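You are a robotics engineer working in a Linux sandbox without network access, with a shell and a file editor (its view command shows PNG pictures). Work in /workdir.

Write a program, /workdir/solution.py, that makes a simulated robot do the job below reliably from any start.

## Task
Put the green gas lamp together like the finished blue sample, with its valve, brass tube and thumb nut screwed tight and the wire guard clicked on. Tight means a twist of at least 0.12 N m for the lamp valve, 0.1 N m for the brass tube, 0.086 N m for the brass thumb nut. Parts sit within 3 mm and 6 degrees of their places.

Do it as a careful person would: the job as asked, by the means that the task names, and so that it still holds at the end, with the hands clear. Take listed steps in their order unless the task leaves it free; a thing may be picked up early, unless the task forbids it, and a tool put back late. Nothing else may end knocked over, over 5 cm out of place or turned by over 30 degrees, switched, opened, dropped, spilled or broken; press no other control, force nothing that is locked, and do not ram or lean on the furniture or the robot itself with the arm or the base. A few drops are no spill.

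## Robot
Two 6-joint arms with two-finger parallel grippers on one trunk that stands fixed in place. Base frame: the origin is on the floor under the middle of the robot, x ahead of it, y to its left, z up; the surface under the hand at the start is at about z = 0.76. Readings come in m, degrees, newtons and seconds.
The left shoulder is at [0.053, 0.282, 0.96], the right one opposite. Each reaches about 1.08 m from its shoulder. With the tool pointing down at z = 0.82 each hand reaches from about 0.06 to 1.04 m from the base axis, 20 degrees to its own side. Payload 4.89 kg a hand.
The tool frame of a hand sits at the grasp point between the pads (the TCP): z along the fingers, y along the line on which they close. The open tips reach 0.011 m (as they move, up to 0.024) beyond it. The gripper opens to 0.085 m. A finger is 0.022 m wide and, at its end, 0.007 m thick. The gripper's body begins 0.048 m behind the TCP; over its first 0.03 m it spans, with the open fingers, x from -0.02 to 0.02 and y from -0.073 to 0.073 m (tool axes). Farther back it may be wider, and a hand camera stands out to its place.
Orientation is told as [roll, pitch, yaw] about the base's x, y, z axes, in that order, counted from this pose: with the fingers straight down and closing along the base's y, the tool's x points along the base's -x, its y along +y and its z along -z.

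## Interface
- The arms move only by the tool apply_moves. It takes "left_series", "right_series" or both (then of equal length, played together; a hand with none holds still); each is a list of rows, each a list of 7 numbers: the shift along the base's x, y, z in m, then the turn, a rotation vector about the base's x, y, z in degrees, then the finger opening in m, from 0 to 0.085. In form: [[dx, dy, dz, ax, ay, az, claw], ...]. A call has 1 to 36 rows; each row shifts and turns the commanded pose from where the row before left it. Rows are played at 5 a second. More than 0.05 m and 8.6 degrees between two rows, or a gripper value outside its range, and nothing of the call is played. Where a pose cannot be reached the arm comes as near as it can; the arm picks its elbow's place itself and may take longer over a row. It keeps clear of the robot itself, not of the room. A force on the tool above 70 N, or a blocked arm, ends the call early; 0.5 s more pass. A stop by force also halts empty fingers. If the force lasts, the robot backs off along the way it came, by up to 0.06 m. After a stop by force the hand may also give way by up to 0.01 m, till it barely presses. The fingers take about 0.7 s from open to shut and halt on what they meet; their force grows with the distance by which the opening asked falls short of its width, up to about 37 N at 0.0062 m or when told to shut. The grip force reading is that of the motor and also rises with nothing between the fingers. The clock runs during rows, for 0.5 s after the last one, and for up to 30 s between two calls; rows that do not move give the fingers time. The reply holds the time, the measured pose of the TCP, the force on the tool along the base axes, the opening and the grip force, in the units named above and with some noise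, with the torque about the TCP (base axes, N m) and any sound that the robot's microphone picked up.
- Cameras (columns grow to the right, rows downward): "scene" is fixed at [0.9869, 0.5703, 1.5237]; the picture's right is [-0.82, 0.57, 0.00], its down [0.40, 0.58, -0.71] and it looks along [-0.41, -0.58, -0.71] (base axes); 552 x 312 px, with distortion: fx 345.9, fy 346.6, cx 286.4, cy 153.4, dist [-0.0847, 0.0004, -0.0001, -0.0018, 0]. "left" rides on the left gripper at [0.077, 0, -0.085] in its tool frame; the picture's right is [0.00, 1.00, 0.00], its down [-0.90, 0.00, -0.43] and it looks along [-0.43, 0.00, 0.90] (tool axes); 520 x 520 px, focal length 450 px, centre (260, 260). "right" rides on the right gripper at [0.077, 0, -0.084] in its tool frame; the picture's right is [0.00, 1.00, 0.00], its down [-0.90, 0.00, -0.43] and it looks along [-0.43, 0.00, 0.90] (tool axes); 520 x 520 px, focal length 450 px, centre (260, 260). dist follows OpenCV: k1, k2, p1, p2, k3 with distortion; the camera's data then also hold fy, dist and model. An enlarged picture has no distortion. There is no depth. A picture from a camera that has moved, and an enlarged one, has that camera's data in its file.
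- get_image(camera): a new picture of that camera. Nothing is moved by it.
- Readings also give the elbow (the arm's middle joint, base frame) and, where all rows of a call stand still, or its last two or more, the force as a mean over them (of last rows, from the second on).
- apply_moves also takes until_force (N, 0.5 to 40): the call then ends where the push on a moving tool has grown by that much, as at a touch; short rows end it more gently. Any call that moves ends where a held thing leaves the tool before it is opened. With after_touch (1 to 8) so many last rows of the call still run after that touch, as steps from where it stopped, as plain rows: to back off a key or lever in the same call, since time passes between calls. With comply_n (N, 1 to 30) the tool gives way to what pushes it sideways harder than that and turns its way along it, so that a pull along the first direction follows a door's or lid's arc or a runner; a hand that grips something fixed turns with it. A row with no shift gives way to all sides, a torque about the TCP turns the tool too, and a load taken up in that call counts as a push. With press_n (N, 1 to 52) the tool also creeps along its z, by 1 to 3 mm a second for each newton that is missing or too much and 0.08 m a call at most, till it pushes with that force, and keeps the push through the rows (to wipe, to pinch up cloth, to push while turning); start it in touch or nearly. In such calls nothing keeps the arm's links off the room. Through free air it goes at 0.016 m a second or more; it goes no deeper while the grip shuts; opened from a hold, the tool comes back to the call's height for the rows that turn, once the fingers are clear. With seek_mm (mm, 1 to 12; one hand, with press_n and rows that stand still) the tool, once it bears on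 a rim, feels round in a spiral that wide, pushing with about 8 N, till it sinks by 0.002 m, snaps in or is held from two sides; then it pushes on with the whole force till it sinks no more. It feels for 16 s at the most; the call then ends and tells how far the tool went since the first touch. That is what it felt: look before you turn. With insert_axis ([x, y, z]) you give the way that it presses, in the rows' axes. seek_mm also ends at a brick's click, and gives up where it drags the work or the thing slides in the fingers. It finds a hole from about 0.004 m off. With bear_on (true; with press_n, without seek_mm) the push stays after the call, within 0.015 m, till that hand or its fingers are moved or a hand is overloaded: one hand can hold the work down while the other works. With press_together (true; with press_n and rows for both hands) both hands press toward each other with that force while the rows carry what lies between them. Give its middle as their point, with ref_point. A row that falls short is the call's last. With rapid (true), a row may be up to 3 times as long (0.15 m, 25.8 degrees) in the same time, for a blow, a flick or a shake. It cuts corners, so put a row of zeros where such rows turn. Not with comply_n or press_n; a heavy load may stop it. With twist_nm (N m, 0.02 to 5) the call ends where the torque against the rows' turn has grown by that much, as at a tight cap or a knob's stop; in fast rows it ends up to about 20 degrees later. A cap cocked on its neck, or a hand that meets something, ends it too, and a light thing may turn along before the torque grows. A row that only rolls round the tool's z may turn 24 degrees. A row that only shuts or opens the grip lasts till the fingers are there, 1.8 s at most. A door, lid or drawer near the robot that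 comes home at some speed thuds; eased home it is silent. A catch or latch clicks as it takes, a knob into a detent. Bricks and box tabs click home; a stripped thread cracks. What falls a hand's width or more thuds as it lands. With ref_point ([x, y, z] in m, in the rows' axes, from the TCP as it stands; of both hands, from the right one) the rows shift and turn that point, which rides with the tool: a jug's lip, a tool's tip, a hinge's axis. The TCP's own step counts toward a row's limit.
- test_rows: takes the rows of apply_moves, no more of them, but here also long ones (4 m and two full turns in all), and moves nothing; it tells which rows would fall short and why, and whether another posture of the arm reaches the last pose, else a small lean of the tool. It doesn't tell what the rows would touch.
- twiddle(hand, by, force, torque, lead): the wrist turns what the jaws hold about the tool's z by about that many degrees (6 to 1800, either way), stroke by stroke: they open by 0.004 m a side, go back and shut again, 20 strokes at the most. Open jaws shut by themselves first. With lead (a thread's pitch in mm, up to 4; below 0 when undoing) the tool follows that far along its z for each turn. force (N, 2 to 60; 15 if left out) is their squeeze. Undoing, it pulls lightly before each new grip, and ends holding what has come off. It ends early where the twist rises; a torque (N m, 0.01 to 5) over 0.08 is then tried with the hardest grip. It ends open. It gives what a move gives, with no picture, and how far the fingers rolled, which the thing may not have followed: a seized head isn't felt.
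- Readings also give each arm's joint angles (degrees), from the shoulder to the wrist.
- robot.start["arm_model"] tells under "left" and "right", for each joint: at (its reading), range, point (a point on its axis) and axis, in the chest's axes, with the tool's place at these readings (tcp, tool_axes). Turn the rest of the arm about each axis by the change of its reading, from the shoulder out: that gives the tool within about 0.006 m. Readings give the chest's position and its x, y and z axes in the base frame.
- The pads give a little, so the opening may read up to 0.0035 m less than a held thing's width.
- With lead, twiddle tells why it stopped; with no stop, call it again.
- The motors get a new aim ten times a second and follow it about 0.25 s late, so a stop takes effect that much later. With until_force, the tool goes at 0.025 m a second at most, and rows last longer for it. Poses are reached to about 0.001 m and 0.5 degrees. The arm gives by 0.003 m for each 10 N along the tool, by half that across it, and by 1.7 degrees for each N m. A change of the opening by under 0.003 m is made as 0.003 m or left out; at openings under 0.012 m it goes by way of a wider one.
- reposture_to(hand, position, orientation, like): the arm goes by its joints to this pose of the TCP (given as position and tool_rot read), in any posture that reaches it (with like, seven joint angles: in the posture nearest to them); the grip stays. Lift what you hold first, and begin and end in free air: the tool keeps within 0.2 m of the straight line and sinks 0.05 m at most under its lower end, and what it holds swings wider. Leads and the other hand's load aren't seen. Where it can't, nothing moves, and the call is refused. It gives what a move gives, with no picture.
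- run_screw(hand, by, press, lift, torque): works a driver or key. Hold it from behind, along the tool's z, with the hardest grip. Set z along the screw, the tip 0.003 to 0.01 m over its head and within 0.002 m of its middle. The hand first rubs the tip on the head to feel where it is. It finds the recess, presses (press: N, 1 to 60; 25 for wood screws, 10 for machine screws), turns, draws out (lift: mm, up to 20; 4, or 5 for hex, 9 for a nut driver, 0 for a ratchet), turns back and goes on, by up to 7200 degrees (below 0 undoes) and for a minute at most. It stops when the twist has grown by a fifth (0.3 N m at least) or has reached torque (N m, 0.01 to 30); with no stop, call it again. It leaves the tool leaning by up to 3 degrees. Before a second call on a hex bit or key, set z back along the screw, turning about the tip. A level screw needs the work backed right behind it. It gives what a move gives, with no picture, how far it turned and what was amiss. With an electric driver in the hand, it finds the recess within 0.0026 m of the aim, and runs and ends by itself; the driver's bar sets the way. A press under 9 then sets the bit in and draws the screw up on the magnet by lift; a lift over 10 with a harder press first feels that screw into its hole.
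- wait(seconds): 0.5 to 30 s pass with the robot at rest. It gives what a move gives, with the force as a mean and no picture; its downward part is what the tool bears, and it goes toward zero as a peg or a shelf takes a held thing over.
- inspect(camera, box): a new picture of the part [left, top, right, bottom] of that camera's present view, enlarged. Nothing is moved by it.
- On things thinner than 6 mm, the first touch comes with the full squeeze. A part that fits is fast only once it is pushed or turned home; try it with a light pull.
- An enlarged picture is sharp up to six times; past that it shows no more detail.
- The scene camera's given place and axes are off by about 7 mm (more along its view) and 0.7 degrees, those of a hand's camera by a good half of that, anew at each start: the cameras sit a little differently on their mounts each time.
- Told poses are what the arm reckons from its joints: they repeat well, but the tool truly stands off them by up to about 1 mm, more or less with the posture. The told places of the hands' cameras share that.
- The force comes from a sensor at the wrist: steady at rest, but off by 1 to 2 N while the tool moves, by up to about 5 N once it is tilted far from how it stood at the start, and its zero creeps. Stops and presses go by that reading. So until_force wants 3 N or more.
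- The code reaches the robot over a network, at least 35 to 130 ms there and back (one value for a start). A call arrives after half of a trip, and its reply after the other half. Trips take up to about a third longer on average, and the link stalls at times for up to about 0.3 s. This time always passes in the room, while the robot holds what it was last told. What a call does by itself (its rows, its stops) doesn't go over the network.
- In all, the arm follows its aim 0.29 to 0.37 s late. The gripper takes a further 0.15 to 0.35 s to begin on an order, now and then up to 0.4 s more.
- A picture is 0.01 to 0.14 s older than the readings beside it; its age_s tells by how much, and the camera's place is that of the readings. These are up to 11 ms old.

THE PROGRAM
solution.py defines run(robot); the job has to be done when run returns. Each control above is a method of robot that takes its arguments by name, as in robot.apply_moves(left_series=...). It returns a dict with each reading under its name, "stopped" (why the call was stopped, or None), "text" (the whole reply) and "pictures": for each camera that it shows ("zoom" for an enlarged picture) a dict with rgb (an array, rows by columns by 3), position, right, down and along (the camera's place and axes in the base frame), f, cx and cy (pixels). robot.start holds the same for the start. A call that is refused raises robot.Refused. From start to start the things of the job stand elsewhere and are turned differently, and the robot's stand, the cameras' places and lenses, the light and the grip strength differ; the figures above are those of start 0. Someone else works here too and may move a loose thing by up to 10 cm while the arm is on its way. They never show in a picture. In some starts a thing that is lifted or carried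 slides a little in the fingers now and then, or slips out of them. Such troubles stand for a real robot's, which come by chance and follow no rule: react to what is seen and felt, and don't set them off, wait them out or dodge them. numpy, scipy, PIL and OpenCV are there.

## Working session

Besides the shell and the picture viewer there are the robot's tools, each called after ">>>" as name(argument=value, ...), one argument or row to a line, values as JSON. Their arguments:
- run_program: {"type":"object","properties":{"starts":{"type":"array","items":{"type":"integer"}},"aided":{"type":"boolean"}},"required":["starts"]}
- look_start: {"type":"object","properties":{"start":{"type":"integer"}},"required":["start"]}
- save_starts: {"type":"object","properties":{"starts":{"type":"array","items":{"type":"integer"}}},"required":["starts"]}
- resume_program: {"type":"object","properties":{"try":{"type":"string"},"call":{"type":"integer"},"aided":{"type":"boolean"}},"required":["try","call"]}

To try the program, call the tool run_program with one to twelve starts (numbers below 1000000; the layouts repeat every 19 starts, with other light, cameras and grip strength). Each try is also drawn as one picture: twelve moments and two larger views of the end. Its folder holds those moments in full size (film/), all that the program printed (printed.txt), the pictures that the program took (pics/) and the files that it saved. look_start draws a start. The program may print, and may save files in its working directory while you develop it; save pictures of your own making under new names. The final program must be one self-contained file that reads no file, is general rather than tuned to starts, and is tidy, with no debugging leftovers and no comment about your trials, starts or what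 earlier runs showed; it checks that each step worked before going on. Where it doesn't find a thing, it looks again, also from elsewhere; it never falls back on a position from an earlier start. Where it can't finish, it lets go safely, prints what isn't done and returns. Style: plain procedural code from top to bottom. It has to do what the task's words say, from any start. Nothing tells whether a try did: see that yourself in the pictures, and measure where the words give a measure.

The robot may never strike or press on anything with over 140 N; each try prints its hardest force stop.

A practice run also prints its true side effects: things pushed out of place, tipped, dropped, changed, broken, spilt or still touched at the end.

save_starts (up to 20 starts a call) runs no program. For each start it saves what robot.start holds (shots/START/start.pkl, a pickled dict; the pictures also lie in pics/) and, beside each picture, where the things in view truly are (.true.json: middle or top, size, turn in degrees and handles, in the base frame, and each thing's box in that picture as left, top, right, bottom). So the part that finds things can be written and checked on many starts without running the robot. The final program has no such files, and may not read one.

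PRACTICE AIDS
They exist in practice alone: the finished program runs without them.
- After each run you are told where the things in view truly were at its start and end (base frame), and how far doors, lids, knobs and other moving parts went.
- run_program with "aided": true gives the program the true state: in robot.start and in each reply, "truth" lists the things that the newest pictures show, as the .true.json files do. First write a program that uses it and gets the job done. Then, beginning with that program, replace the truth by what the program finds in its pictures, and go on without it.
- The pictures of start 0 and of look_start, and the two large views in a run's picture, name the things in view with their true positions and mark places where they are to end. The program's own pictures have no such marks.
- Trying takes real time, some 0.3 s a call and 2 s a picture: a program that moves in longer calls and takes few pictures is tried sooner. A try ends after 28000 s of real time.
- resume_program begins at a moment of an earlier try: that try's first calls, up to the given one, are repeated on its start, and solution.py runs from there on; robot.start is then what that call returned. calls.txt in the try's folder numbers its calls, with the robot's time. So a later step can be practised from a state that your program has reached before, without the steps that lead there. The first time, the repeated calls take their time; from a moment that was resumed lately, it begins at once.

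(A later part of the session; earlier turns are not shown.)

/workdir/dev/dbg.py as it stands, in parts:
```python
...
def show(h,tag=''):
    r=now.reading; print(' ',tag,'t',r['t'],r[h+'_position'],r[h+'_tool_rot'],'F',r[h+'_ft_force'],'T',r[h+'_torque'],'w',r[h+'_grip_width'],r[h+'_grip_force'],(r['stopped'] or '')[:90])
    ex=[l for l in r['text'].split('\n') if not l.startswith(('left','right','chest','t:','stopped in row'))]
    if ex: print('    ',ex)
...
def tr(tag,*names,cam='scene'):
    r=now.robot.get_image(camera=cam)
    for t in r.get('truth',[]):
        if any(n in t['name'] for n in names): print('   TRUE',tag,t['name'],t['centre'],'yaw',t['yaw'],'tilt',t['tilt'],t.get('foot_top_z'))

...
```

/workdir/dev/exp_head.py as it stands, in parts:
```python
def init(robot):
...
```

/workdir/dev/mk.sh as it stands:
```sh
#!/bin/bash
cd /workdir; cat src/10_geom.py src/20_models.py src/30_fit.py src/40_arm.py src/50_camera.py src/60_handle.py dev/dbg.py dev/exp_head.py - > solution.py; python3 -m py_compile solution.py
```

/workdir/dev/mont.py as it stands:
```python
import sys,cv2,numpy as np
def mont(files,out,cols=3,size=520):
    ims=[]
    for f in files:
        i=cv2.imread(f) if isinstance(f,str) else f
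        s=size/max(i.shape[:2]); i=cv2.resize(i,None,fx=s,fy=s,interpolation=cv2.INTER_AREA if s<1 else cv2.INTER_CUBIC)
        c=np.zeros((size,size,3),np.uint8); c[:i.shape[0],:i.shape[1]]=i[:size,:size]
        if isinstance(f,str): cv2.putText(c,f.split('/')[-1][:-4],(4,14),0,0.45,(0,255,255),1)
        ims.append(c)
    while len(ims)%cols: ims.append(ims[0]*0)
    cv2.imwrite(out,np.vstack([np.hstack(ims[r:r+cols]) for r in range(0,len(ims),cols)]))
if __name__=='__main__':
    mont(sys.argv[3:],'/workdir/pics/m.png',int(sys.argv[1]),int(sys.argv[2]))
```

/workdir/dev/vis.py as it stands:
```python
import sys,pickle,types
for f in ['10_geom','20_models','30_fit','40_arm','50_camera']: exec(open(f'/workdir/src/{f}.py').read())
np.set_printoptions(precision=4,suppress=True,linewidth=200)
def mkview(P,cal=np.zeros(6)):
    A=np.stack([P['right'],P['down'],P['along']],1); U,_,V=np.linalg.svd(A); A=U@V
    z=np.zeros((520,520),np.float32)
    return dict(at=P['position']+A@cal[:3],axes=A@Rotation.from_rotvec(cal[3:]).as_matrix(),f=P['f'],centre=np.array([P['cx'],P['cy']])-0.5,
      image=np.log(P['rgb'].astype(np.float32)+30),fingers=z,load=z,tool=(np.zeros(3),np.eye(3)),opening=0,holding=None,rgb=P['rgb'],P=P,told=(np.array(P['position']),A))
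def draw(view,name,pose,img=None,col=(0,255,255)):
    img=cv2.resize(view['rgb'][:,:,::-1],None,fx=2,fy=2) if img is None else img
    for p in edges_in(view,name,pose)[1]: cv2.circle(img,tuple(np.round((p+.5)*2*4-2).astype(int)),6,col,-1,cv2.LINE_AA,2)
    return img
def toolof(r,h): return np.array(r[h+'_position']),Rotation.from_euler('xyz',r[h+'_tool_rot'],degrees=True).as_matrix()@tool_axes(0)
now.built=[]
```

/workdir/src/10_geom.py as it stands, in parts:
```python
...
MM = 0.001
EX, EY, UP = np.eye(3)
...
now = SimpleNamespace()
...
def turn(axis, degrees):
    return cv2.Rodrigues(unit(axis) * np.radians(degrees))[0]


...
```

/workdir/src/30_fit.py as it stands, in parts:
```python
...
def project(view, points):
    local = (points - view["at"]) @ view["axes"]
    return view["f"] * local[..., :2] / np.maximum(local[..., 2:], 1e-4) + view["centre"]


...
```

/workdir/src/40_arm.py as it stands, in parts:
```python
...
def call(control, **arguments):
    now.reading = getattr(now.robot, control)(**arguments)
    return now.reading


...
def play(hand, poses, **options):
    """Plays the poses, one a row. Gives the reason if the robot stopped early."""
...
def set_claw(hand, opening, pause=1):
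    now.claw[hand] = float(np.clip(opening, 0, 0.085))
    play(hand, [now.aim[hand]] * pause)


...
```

```bash
cd /workdir; head -8 runs/021_start5/printed.txt; grep -n twiddle runs/016_start5/calls.txt
bash dev/mk.sh <<'E'
def run(robot):
    init(robot); h='right'
    a=now.aim[h]; set_claw(h,0); call('wait',seconds=1); show(h,'shut'); tr(0,'tube','holder','valve','cartridge')
    for k in range(1,17):
        play(h,[(a[0],turn(UP,-5*k)@a[1])]*3,press_n=15); r=now.reading; print(k,r[h+'_tool_rot'][2],r[h+'_position'][2],r[h+'_torque'][2],r[h+'_ft_force'],[l for l in r['text'].split('\n') if 'heard' in l])
        if k%4==0: tr(k,'tube','holder','valve','cartridge')
E
```

```text
fetch nut right 0.01944786795653276
  o001 fit nut at [ 0.7176 -0.2402  0.7602] d [-0.26  0.11  0.21] [-0.  0.  0.] m 0.80
  picked t 636.6 [0.7175, -0.2403, 0.8173] [0.0, 0.0, 0.1] F [-0.3, -0.7, -0.4] T [0.12, -0.03, -0.02] w 0.0217 42.9 
  o002 fit stud at [ 0.7422 -0.0119  1.0029] d [-0.06  0.01  0.15] [0. 0. 0.] m 0.85
  o003 fit nut HELD at [ 0.7964 -0.0268  1.0199] d [-0.07 -0.02 -0.12] [-0.2  0.4  0. ] m 0.77
hover [-0.4302 -0.1181 10.1982]
touch True [-0.4302 -0.0181  4.8982]
  touch t 647.5 [0.7418, -0.0119, 1.0343] [0.1, 0.1, -15.2] F [-0.3, -1.0, 1.1] T [0.14, -0.01, 0.01] w 0.0217 42.6 stopped in row 5 (right hand): the force on the tool changed by as much as was asked; the 
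51:51 128.7 s twiddle
53:53 181.0 s twiddle
115:115 358.9 s twiddle
116:116 381.4 s twiddle
```

View /workdir/runs/021_start5/film.png

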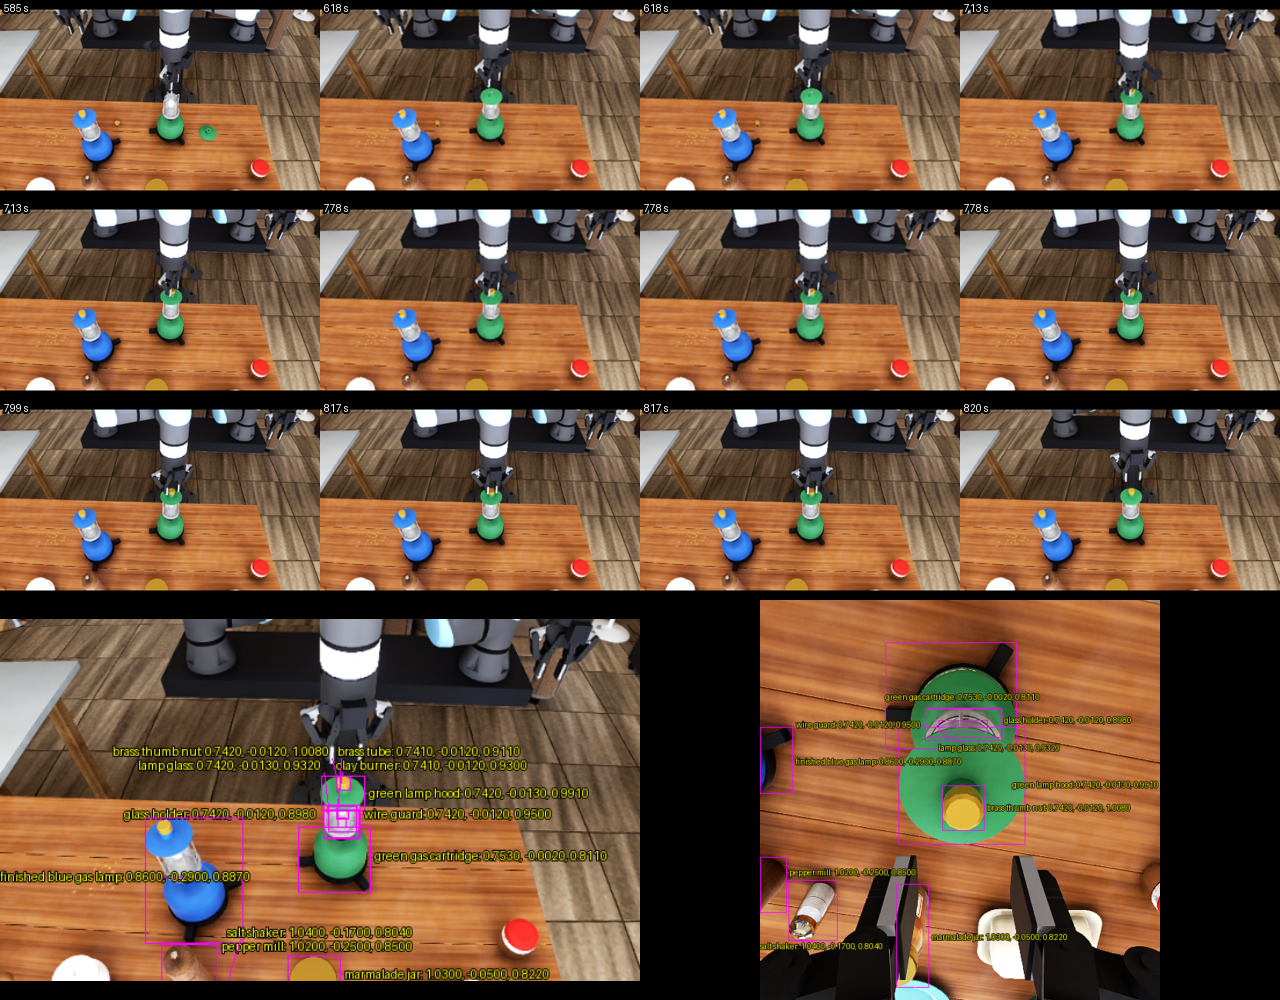

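>>> resume_program(
  try="016_start5",
  call=116,
  aided=true,
)

```text
start 5: the program ran to its end; ended at 406 s after 23 calls; force stops 0; side effects: wj tube is still touched; picture: runs/022_start5/film.png
truly, at the start (base frame, m): green gas cartridge middle [0.755, -0.02, 0.811], turned -90.0 degrees; glass holder middle [0.647, 0.115, 0.767], turned -92.0 degrees; clay burner middle [0.628, -0.325, 0.77], turned 167.0 degrees; gas mantle middle [0.627, -0.092, 0.776], turned 33.0 degrees; lamp glass middle [0.719, 0.254, 0.799], turned 81.0 degrees; green lamp hood middle [0.75, 0.149, 0.771], turned 1.0 degrees; lamp valve middle [0.631, 0.023, 0.774], turned 64.0 degrees; brass tube middle [0.757, -0.164, 0.768], turned 51.0 degrees; wire guard middle [0.873, 0.192, 0.786], turned 67.0 degrees; brass thumb nut middle [0.718, -0.24, 0.766], turned -71.0 degrees; finished blue gas lamp middle [0.86, -0.29, 0.887], turned -90.0 degrees
truly, at the end (base frame, m): green gas cartridge middle [0.753, -0.002, 0.811], turned -51.0 degrees; glass holder middle [0.742, -0.012, 0.898], turned -132.0 degrees; clay burner middle [0.628, -0.325, 0.77], turned 167.0 degrees; gas mantle middle [0.627, -0.092, 0.776], turned 33.0 degrees; lamp glass middle [0.719, 0.254, 0.799], turned 81.0 degrees; green lamp hood middle [0.75, 0.149, 0.771], turned 1.0 degrees; brass tube middle [0.741, -0.011, 0.911], turned -152.0 degrees; wire guard middle [0.873, 0.192, 0.786], turned 67.0 degrees; brass thumb nut middle [0.718, -0.24, 0.766], turned -71.0 degrees; marmalade jar middle [1.03, -0.05, 0.822], turned -90.0 degrees; finished blue gas lamp middle [0.86, -0.29, 0.887], turned -90.0 degrees; salt shaker middle [1.04, -0.17, 0.804], turned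 90.0 degrees; pepper mill middle [1.02, -0.25, 0.85], turned 90.0 degrees; butter dish lid middle [1.06, 0.17, 0.804], turned 100.0 degrees; dial middle [0.92, 0.32, 0.808], turned to 0.0 degrees (shut 0.0, open 355.0); butter dish middle [1.06, 0.17, 0.768], turned 100.0 degrees
truly, parts that move: dial turns from 0 (shut) to 355 (open) degrees: 0 at the start, 0 to 0 on the way, 0 at the end
  shut t 384.4 [0.7413, -0.012, 0.9266] [-0.4, -0.4, 72.0] F [-0.1, -0.7, 0.4] T [0.11, -0.01, -0.02] w 0.0167 42.5 
   TRUE 0 green gas cartridge [0.753, -0.002, 0.811] yaw -51.0 tilt 0 [0.76, 0.863]
   TRUE 0 glass holder [0.742, -0.012, 0.898] yaw -126.0 tilt 0 [0.89, 0.905]
   TRUE 0 brass tube [0.741, -0.011, 0.911] yaw -139.0 tilt 0 [0.893, 0.928]
1 67.4 0.9265 0.19 [-2.4, -2.0, 15.1] []
2 62.3 0.9265 0.24 [-2.6, -2.5, 14.9] []
3 57.5 0.9264 0.19 [-2.4, -2.0, 14.4] []
4 52.3 0.9264 0.18 [-1.9, -2.0, 14.4] []
   TRUE 4 green gas cartridge [0.753, -0.002, 0.811] yaw -51.0 tilt 0 [0.76, 0.863]
   TRUE 4 glass holder [0.742, -0.012, 0.898] yaw -131.0 tilt 0 [0.89, 0.905]
   TRUE 4 brass tube [0.741, -0.011, 0.911] yaw -150.0 tilt 0 [0.893, 0.928]
5 47.1 0.9263 0.12 [-2.1, -0.2, 14.3] []
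6 42.4 0.9263 0.16 [-2.2, -2.6, 14.9] []
7 37.3 0.9263 0.22 [-2.8, 0.2, 14.1] []
8 32.4 0.9263 0.19 [-1.9, 0.5, 15.5] []
   TRUE 8 green gas cartridge [0.753, -0.002, 0.811] yaw -51.0 tilt 0 [0.76, 0.863]
   TRUE 8 glass holder [0.742, -0.012, 0.898] yaw -131.0 tilt 0 [0.89, 0.905]
   TRUE 8 brass tube [0.741, -0.011, 0.911] yaw -151.0 tilt 0 [0.893, 0.928]
9 27.3 0.9264 0.14 [0.6, 0.5, 15.0] []
10 22.2 0.9264 0.12 [0.9, 1.2, 14.6] []
11 17.2 0.9264 0.19 [0.2, -0.2, 15.1] []
12 12.4 0.9264 0.19 [0.7, 0.5, 15.0] []
   TRUE 12 green gas cartridge [0.753, -0.002, 0.811] yaw -51.0 tilt 0 [0.76, 0.863]
   TRUE 12 glass holder [0.742, -0.012, 0.898] yaw -131.0 tilt 0 [0.89, 0.905]
   TRUE 12 brass tube [0.741, -0.011, 0.911] yaw -151.0 tilt 0 [0.893, 0.928]
13 7.1 0.9263 0.16 [0.1, -2.0, 14.8] []
14 2.5 0.926 0.2 [0.3, -1.4, 13.9] []
15 -2.7 0.9257 0.14 [0.7, -1.6, 13.9] []
16 -7.5 0.9252 0.24 [1.0, -2.0, 14.9] []
   TRUE 16 green gas cartridge [0.753, -0.002, 0.811] yaw -51.0 tilt 0 [0.76, 0.863]
   TRUE 16 glass holder [0.742, -0.012, 0.898] yaw -132.0 tilt 0 [0.89, 0.905]
   TRUE 16 brass tube [0.741, -0.011, 0.911] yaw -152.0 tilt 0 [0.893, 0.928]
```

```bash
cd /workdir
python3 - <<'E'
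import pickle,sys,cv2
sys.path.insert(0,'dev')
from mont import mont
ims=[]
for s in (20,21,25):
    for v in ('left1','left0','right0','right1'):
        P,t,r=pickle.load(open(f'runs/007_start{s}/v_{v}.pkl','rb')); ims.append(P['rgb'][::-1,::-1,::-1].copy())
mont(ims,'pics/m.png',4,500)
E
```

```text
(no output)
```

View /workdir/pics/m.png

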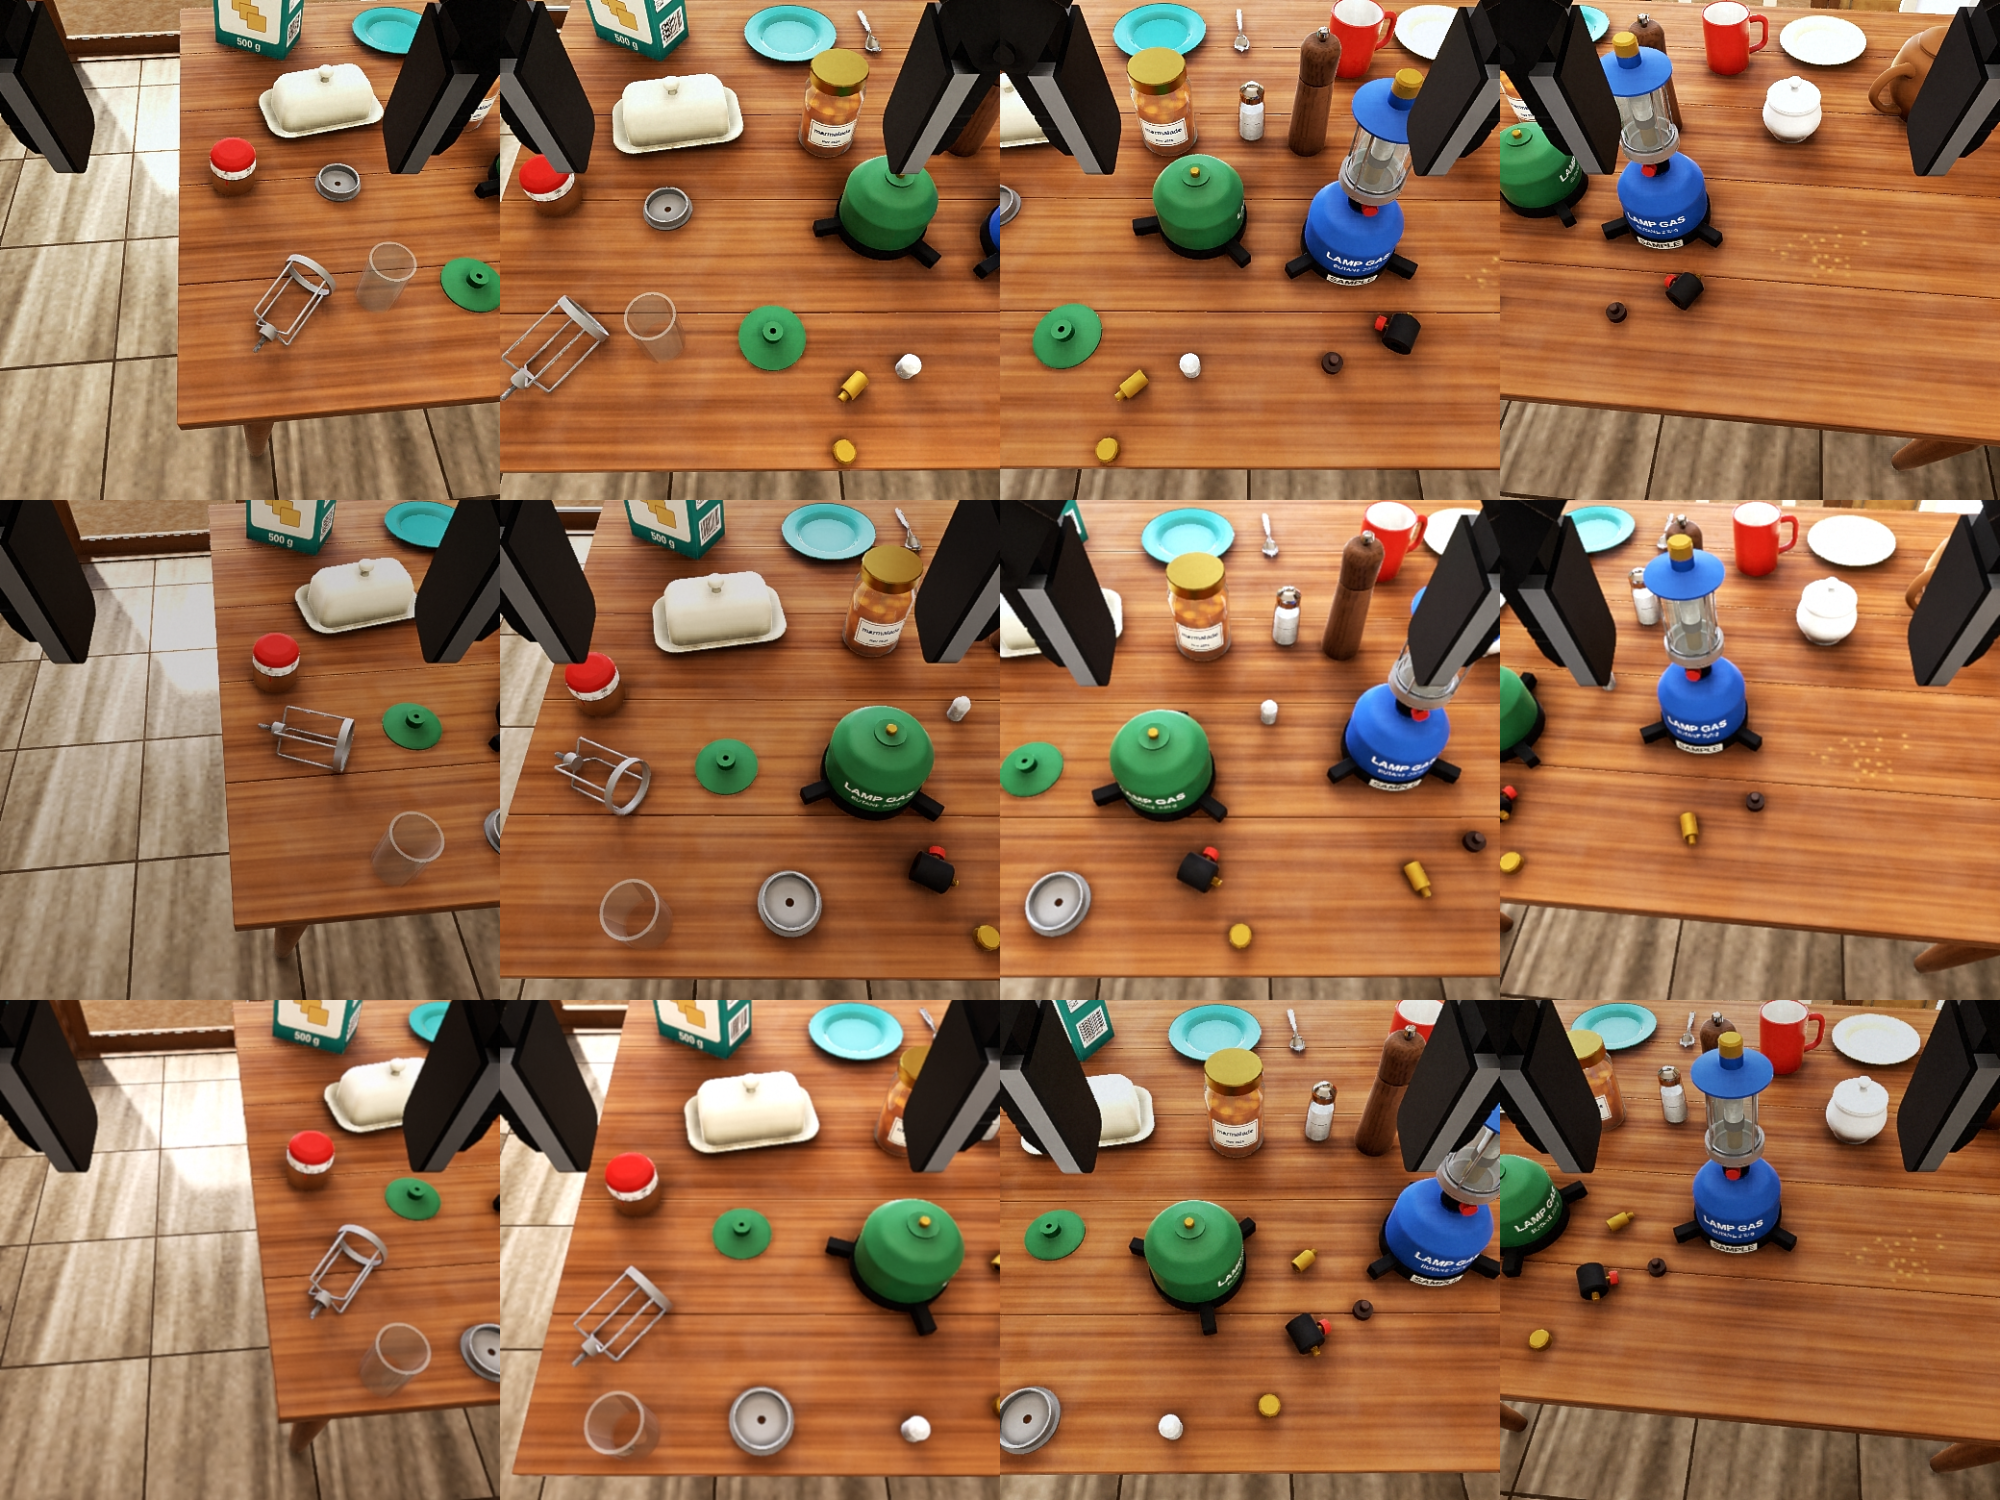

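```bash
cd /workdir; cat > dev/col.py <<'E'
exec(open('/workdir/dev/vis.py').read())
import glob,matplotlib
NAMES={'green gas cartridge':'cartridge','glass holder':'holder','clay burner':'burner','gas mantle':'mantle','lamp glass':'glass','green lamp hood':'hood','lamp valve':'valve','brass tube':'tube','wire guard':'guard','brass thumb nut':'nut','finished blue gas lamp':'sample'}
E
python3 -c "import matplotlib" 2>&1; cat > dev/col.py <<'E'
exec(open('/workdir/dev/vis.py').read())
import glob,collections
D=collections.defaultdict(list); W=[]
for f in sorted(glob.glob('/workdir/runs/007_start*/v_*.pkl')):
    P,t,r=pickle.load(open(f,'rb')); v=mkview(P); L=np.log(cv2.GaussianBlur(P['rgb'],(0,0),.7).astype(np.float32)+8)
    c=np.dstack([L[...,0]-L[...,1],L[...,2]-L[...,1],L.mean(2)])
    woody=(c[...,0]>.3)&(c[...,1]<-.3); w=np.median(c[woody],0); W.append(np.r_[w,woody.mean()])
    for o in t:
        p=np.array(o['centre'])
        if 'blue' in o['name']: p=p+[-.05,0,-.06]
        if 'cartridge' in o['name']: p=p+[0,.02,.02]
        if 'hood' in o['name']: p=p+[0,.022,-.005]
        if 'holder' in o['name']: p=p+[0,.015,0]
        u=project(v,p)
        if 20<u[0]<500 and 20<u[1]<330: D[o['name']].append(np.median(c[int(u[1])-2:int(u[1])+3,int(u[0])-2:int(u[0])+3].reshape(-1,3),0)-w)
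    for nm,p in (('floor',[.5,.62,.76]),):
        u=project(v,np.array(p))
        if 0<u[0]<519 and 0<u[1]<519: D[nm].append(c[int(u[1]),int(u[0])]-w)
W=np.array(W); print('wood',W.min(0),W.mean(0),W.max(0))
for k,a in D.items():
    a=np.array(a); print('%-26s'%k,len(a),np.percentile(a,10,0).round(2),np.median(a,0).round(2),np.percentile(a,90,0).round(2))
P,t,r=pickle.load(open('/workdir/runs/007_start21/v_left0.pkl','rb')); ims=[]
for f in ('21/v_left0','20/v_right0'):
    P,t,r=pickle.load(open(f'/workdir/runs/007_start{f}.pkl','rb'))
    L=np.log(cv2.GaussianBlur(P['rgb'],(0,0),.7).astype(np.float32)+8); c=np.dstack([L[...,0]-L[...,1],L[...,2]-L[...,1],L.mean(2)]); c-=np.median(c[(c[...,0]>.3)&(c[...,1]<-.3)],0)
    ims+=[cv2.applyColorMap(np.clip(128+c[::-1,::-1,k]*s,0,255).astype(np.uint8),cv2.COLORMAP_TURBO) for k,s in ((0,220),(1,220),(2,110))]
from mont import mont
mont(ims,'/workdir/pics/m.png',3,620)
E
cd dev; python3 col.py
```

```text
Traceback (most recent call last):
  File "<string>", line 1, in <module>
    import matplotlib
ModuleNotFoundError: No module named 'matplotlib'
wood [ 0.47   -0.5878  4.4283  0.229 ] [ 0.5139 -0.5569  4.6732  0.5487] [ 0.5596 -0.5164  4.8426  0.7187]
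green gas cartridge        15 [-1.38  0.01 -0.15] [-1.27  0.05 -0.04] [-1.17  0.13  0.14]
glass holder               16 [-0.48  0.48  0.39] [-0.46  0.5   0.49] [-0.44  0.51  0.57]
gas mantle                 16 [-0.51  0.48  0.53] [-0.49  0.52  0.77] [-0.46  0.54  0.84]
lamp glass                 18 [-0.32 -0.04 -0.22] [-0.04  0.13 -0.07] [0.04 0.35 0.42]
green lamp hood            18 [-1.38  0.02 -0.14] [-1.35  0.04 -0.07] [-1.28  0.06  0.01]
brass tube                 17 [-0.29 -0.78 -0.32] [-0.21 -0.62  0.02] [-0.07 -0.5   0.22]
wire guard                 16 [-0.02 -0.05 -0.38] [ 0.02  0.03 -0.18] [0.06 0.08 0.02]
brass thumb nut            15 [-0.3  -0.58  0.01] [-0.29 -0.52  0.22] [-0.2  -0.48  0.29]
clay burner                15 [-0.15  0.3  -1.64] [-0.06  0.36 -0.93] [ 0.14  0.4  -0.44]
lamp valve                 16 [-0.45  0.47 -1.8 ] [-0.38  0.51 -1.15] [-0.11  0.59 -0.92]
finished blue gas lamp     13 [-1.33  1.2  -0.23] [-1.31  1.23 -0.19] [-1.26  1.26 -0.15]
dial                       2 [ 0.92  0.42 -0.16] [ 0.93  0.43 -0.15] [ 0.93  0.43 -0.15]
```

View /workdir/pics/m.png

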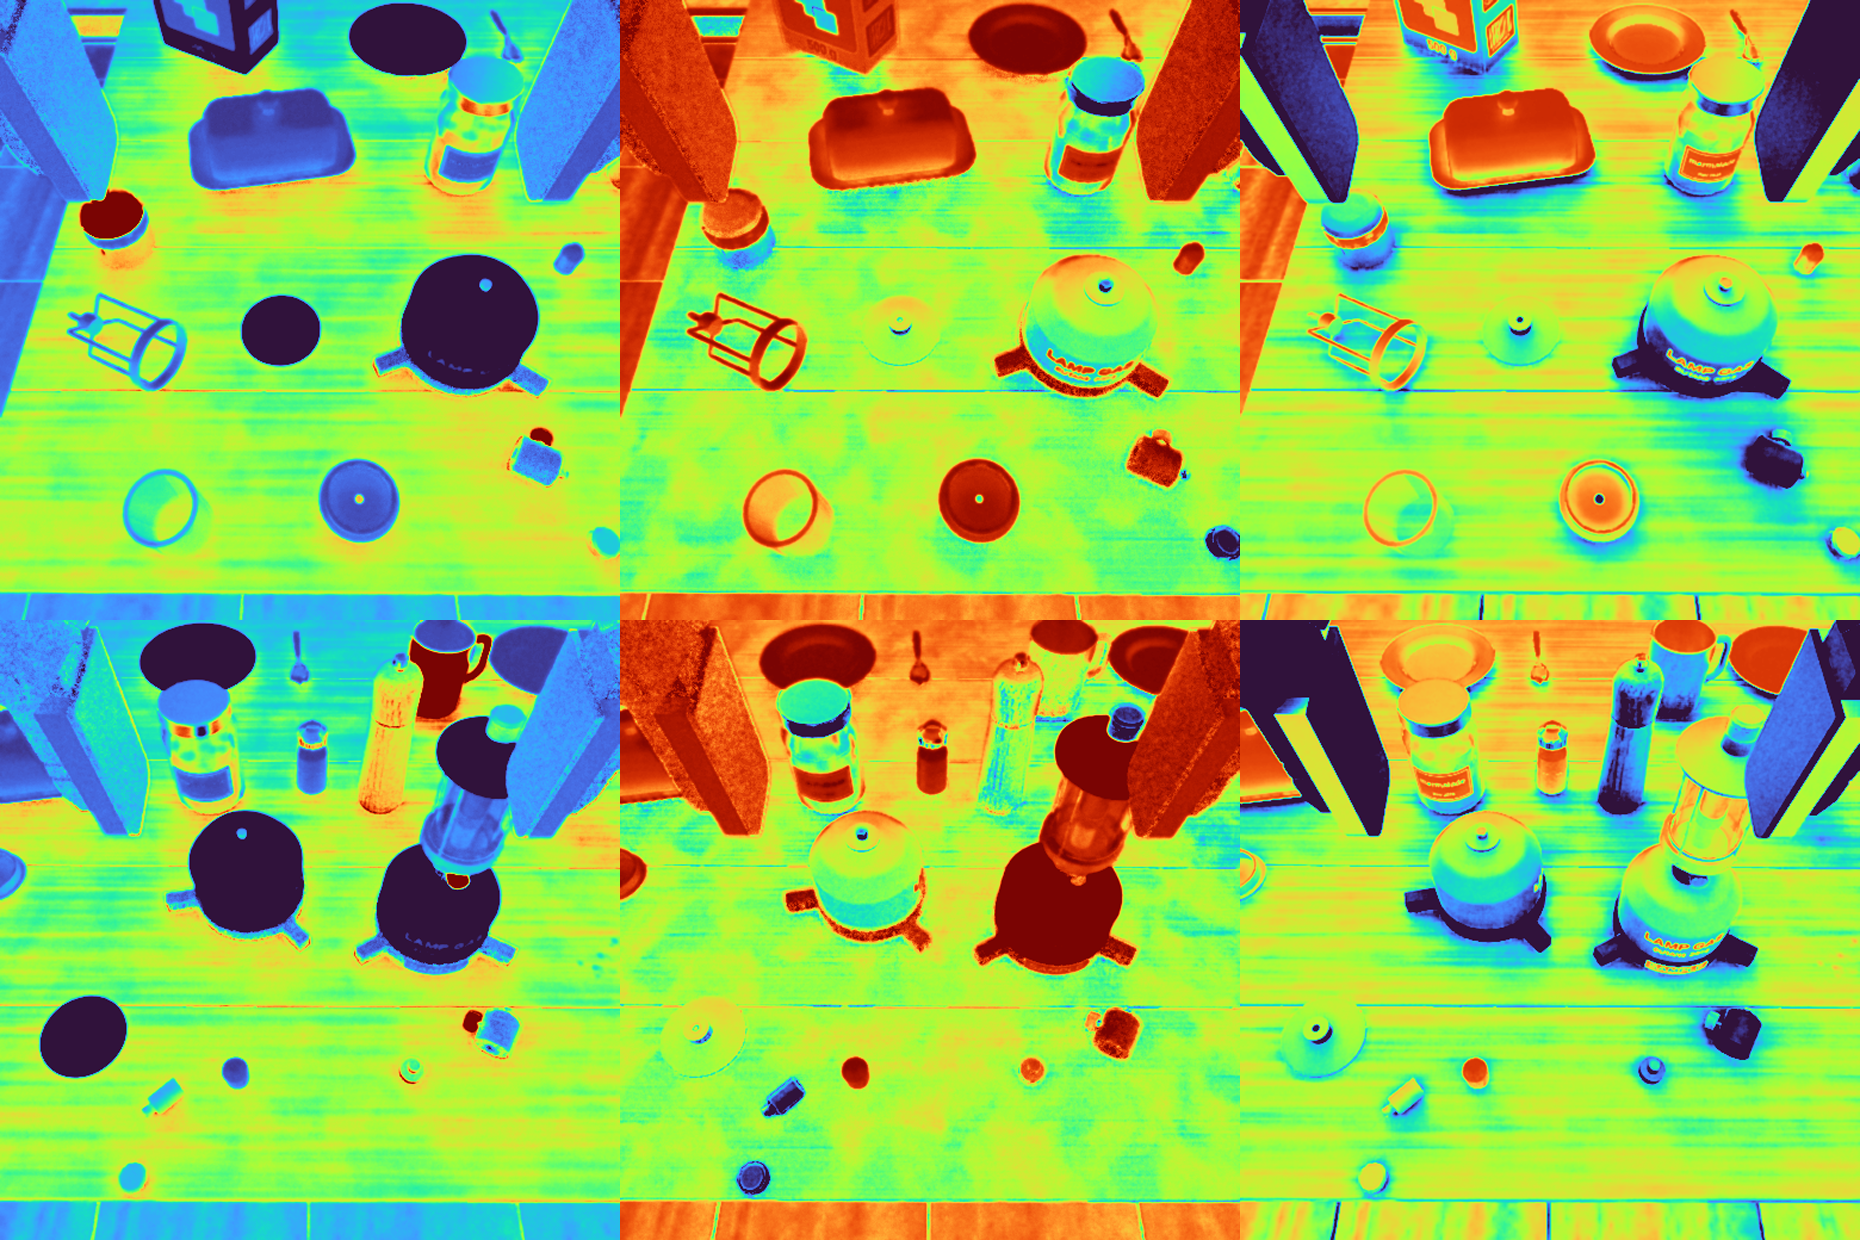

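```bash
cd /workdir; python3 - <<'E'
import pickle,cv2,sys
sys.path.insert(0,'dev')
exec(open('/workdir/dev/vis.py').read())
from mont import mont
ims=[]
for k in ('c2','c3','c0'):
    d=pickle.load(open(f'runs/006_start5/{k}.pkl','rb')); P=d[0]; v=mkview(P)
    v['at']=v['at']+v['axes']@np.array([-1.58,-5.17,-3.29])*MM
    ims.append(draw(v,'cartridge',(np.array([.7395,-.02,.76]),np.eye(3))))
mont(ims,'pics/m.png',3,640)
E
```

```text
(no output)
```

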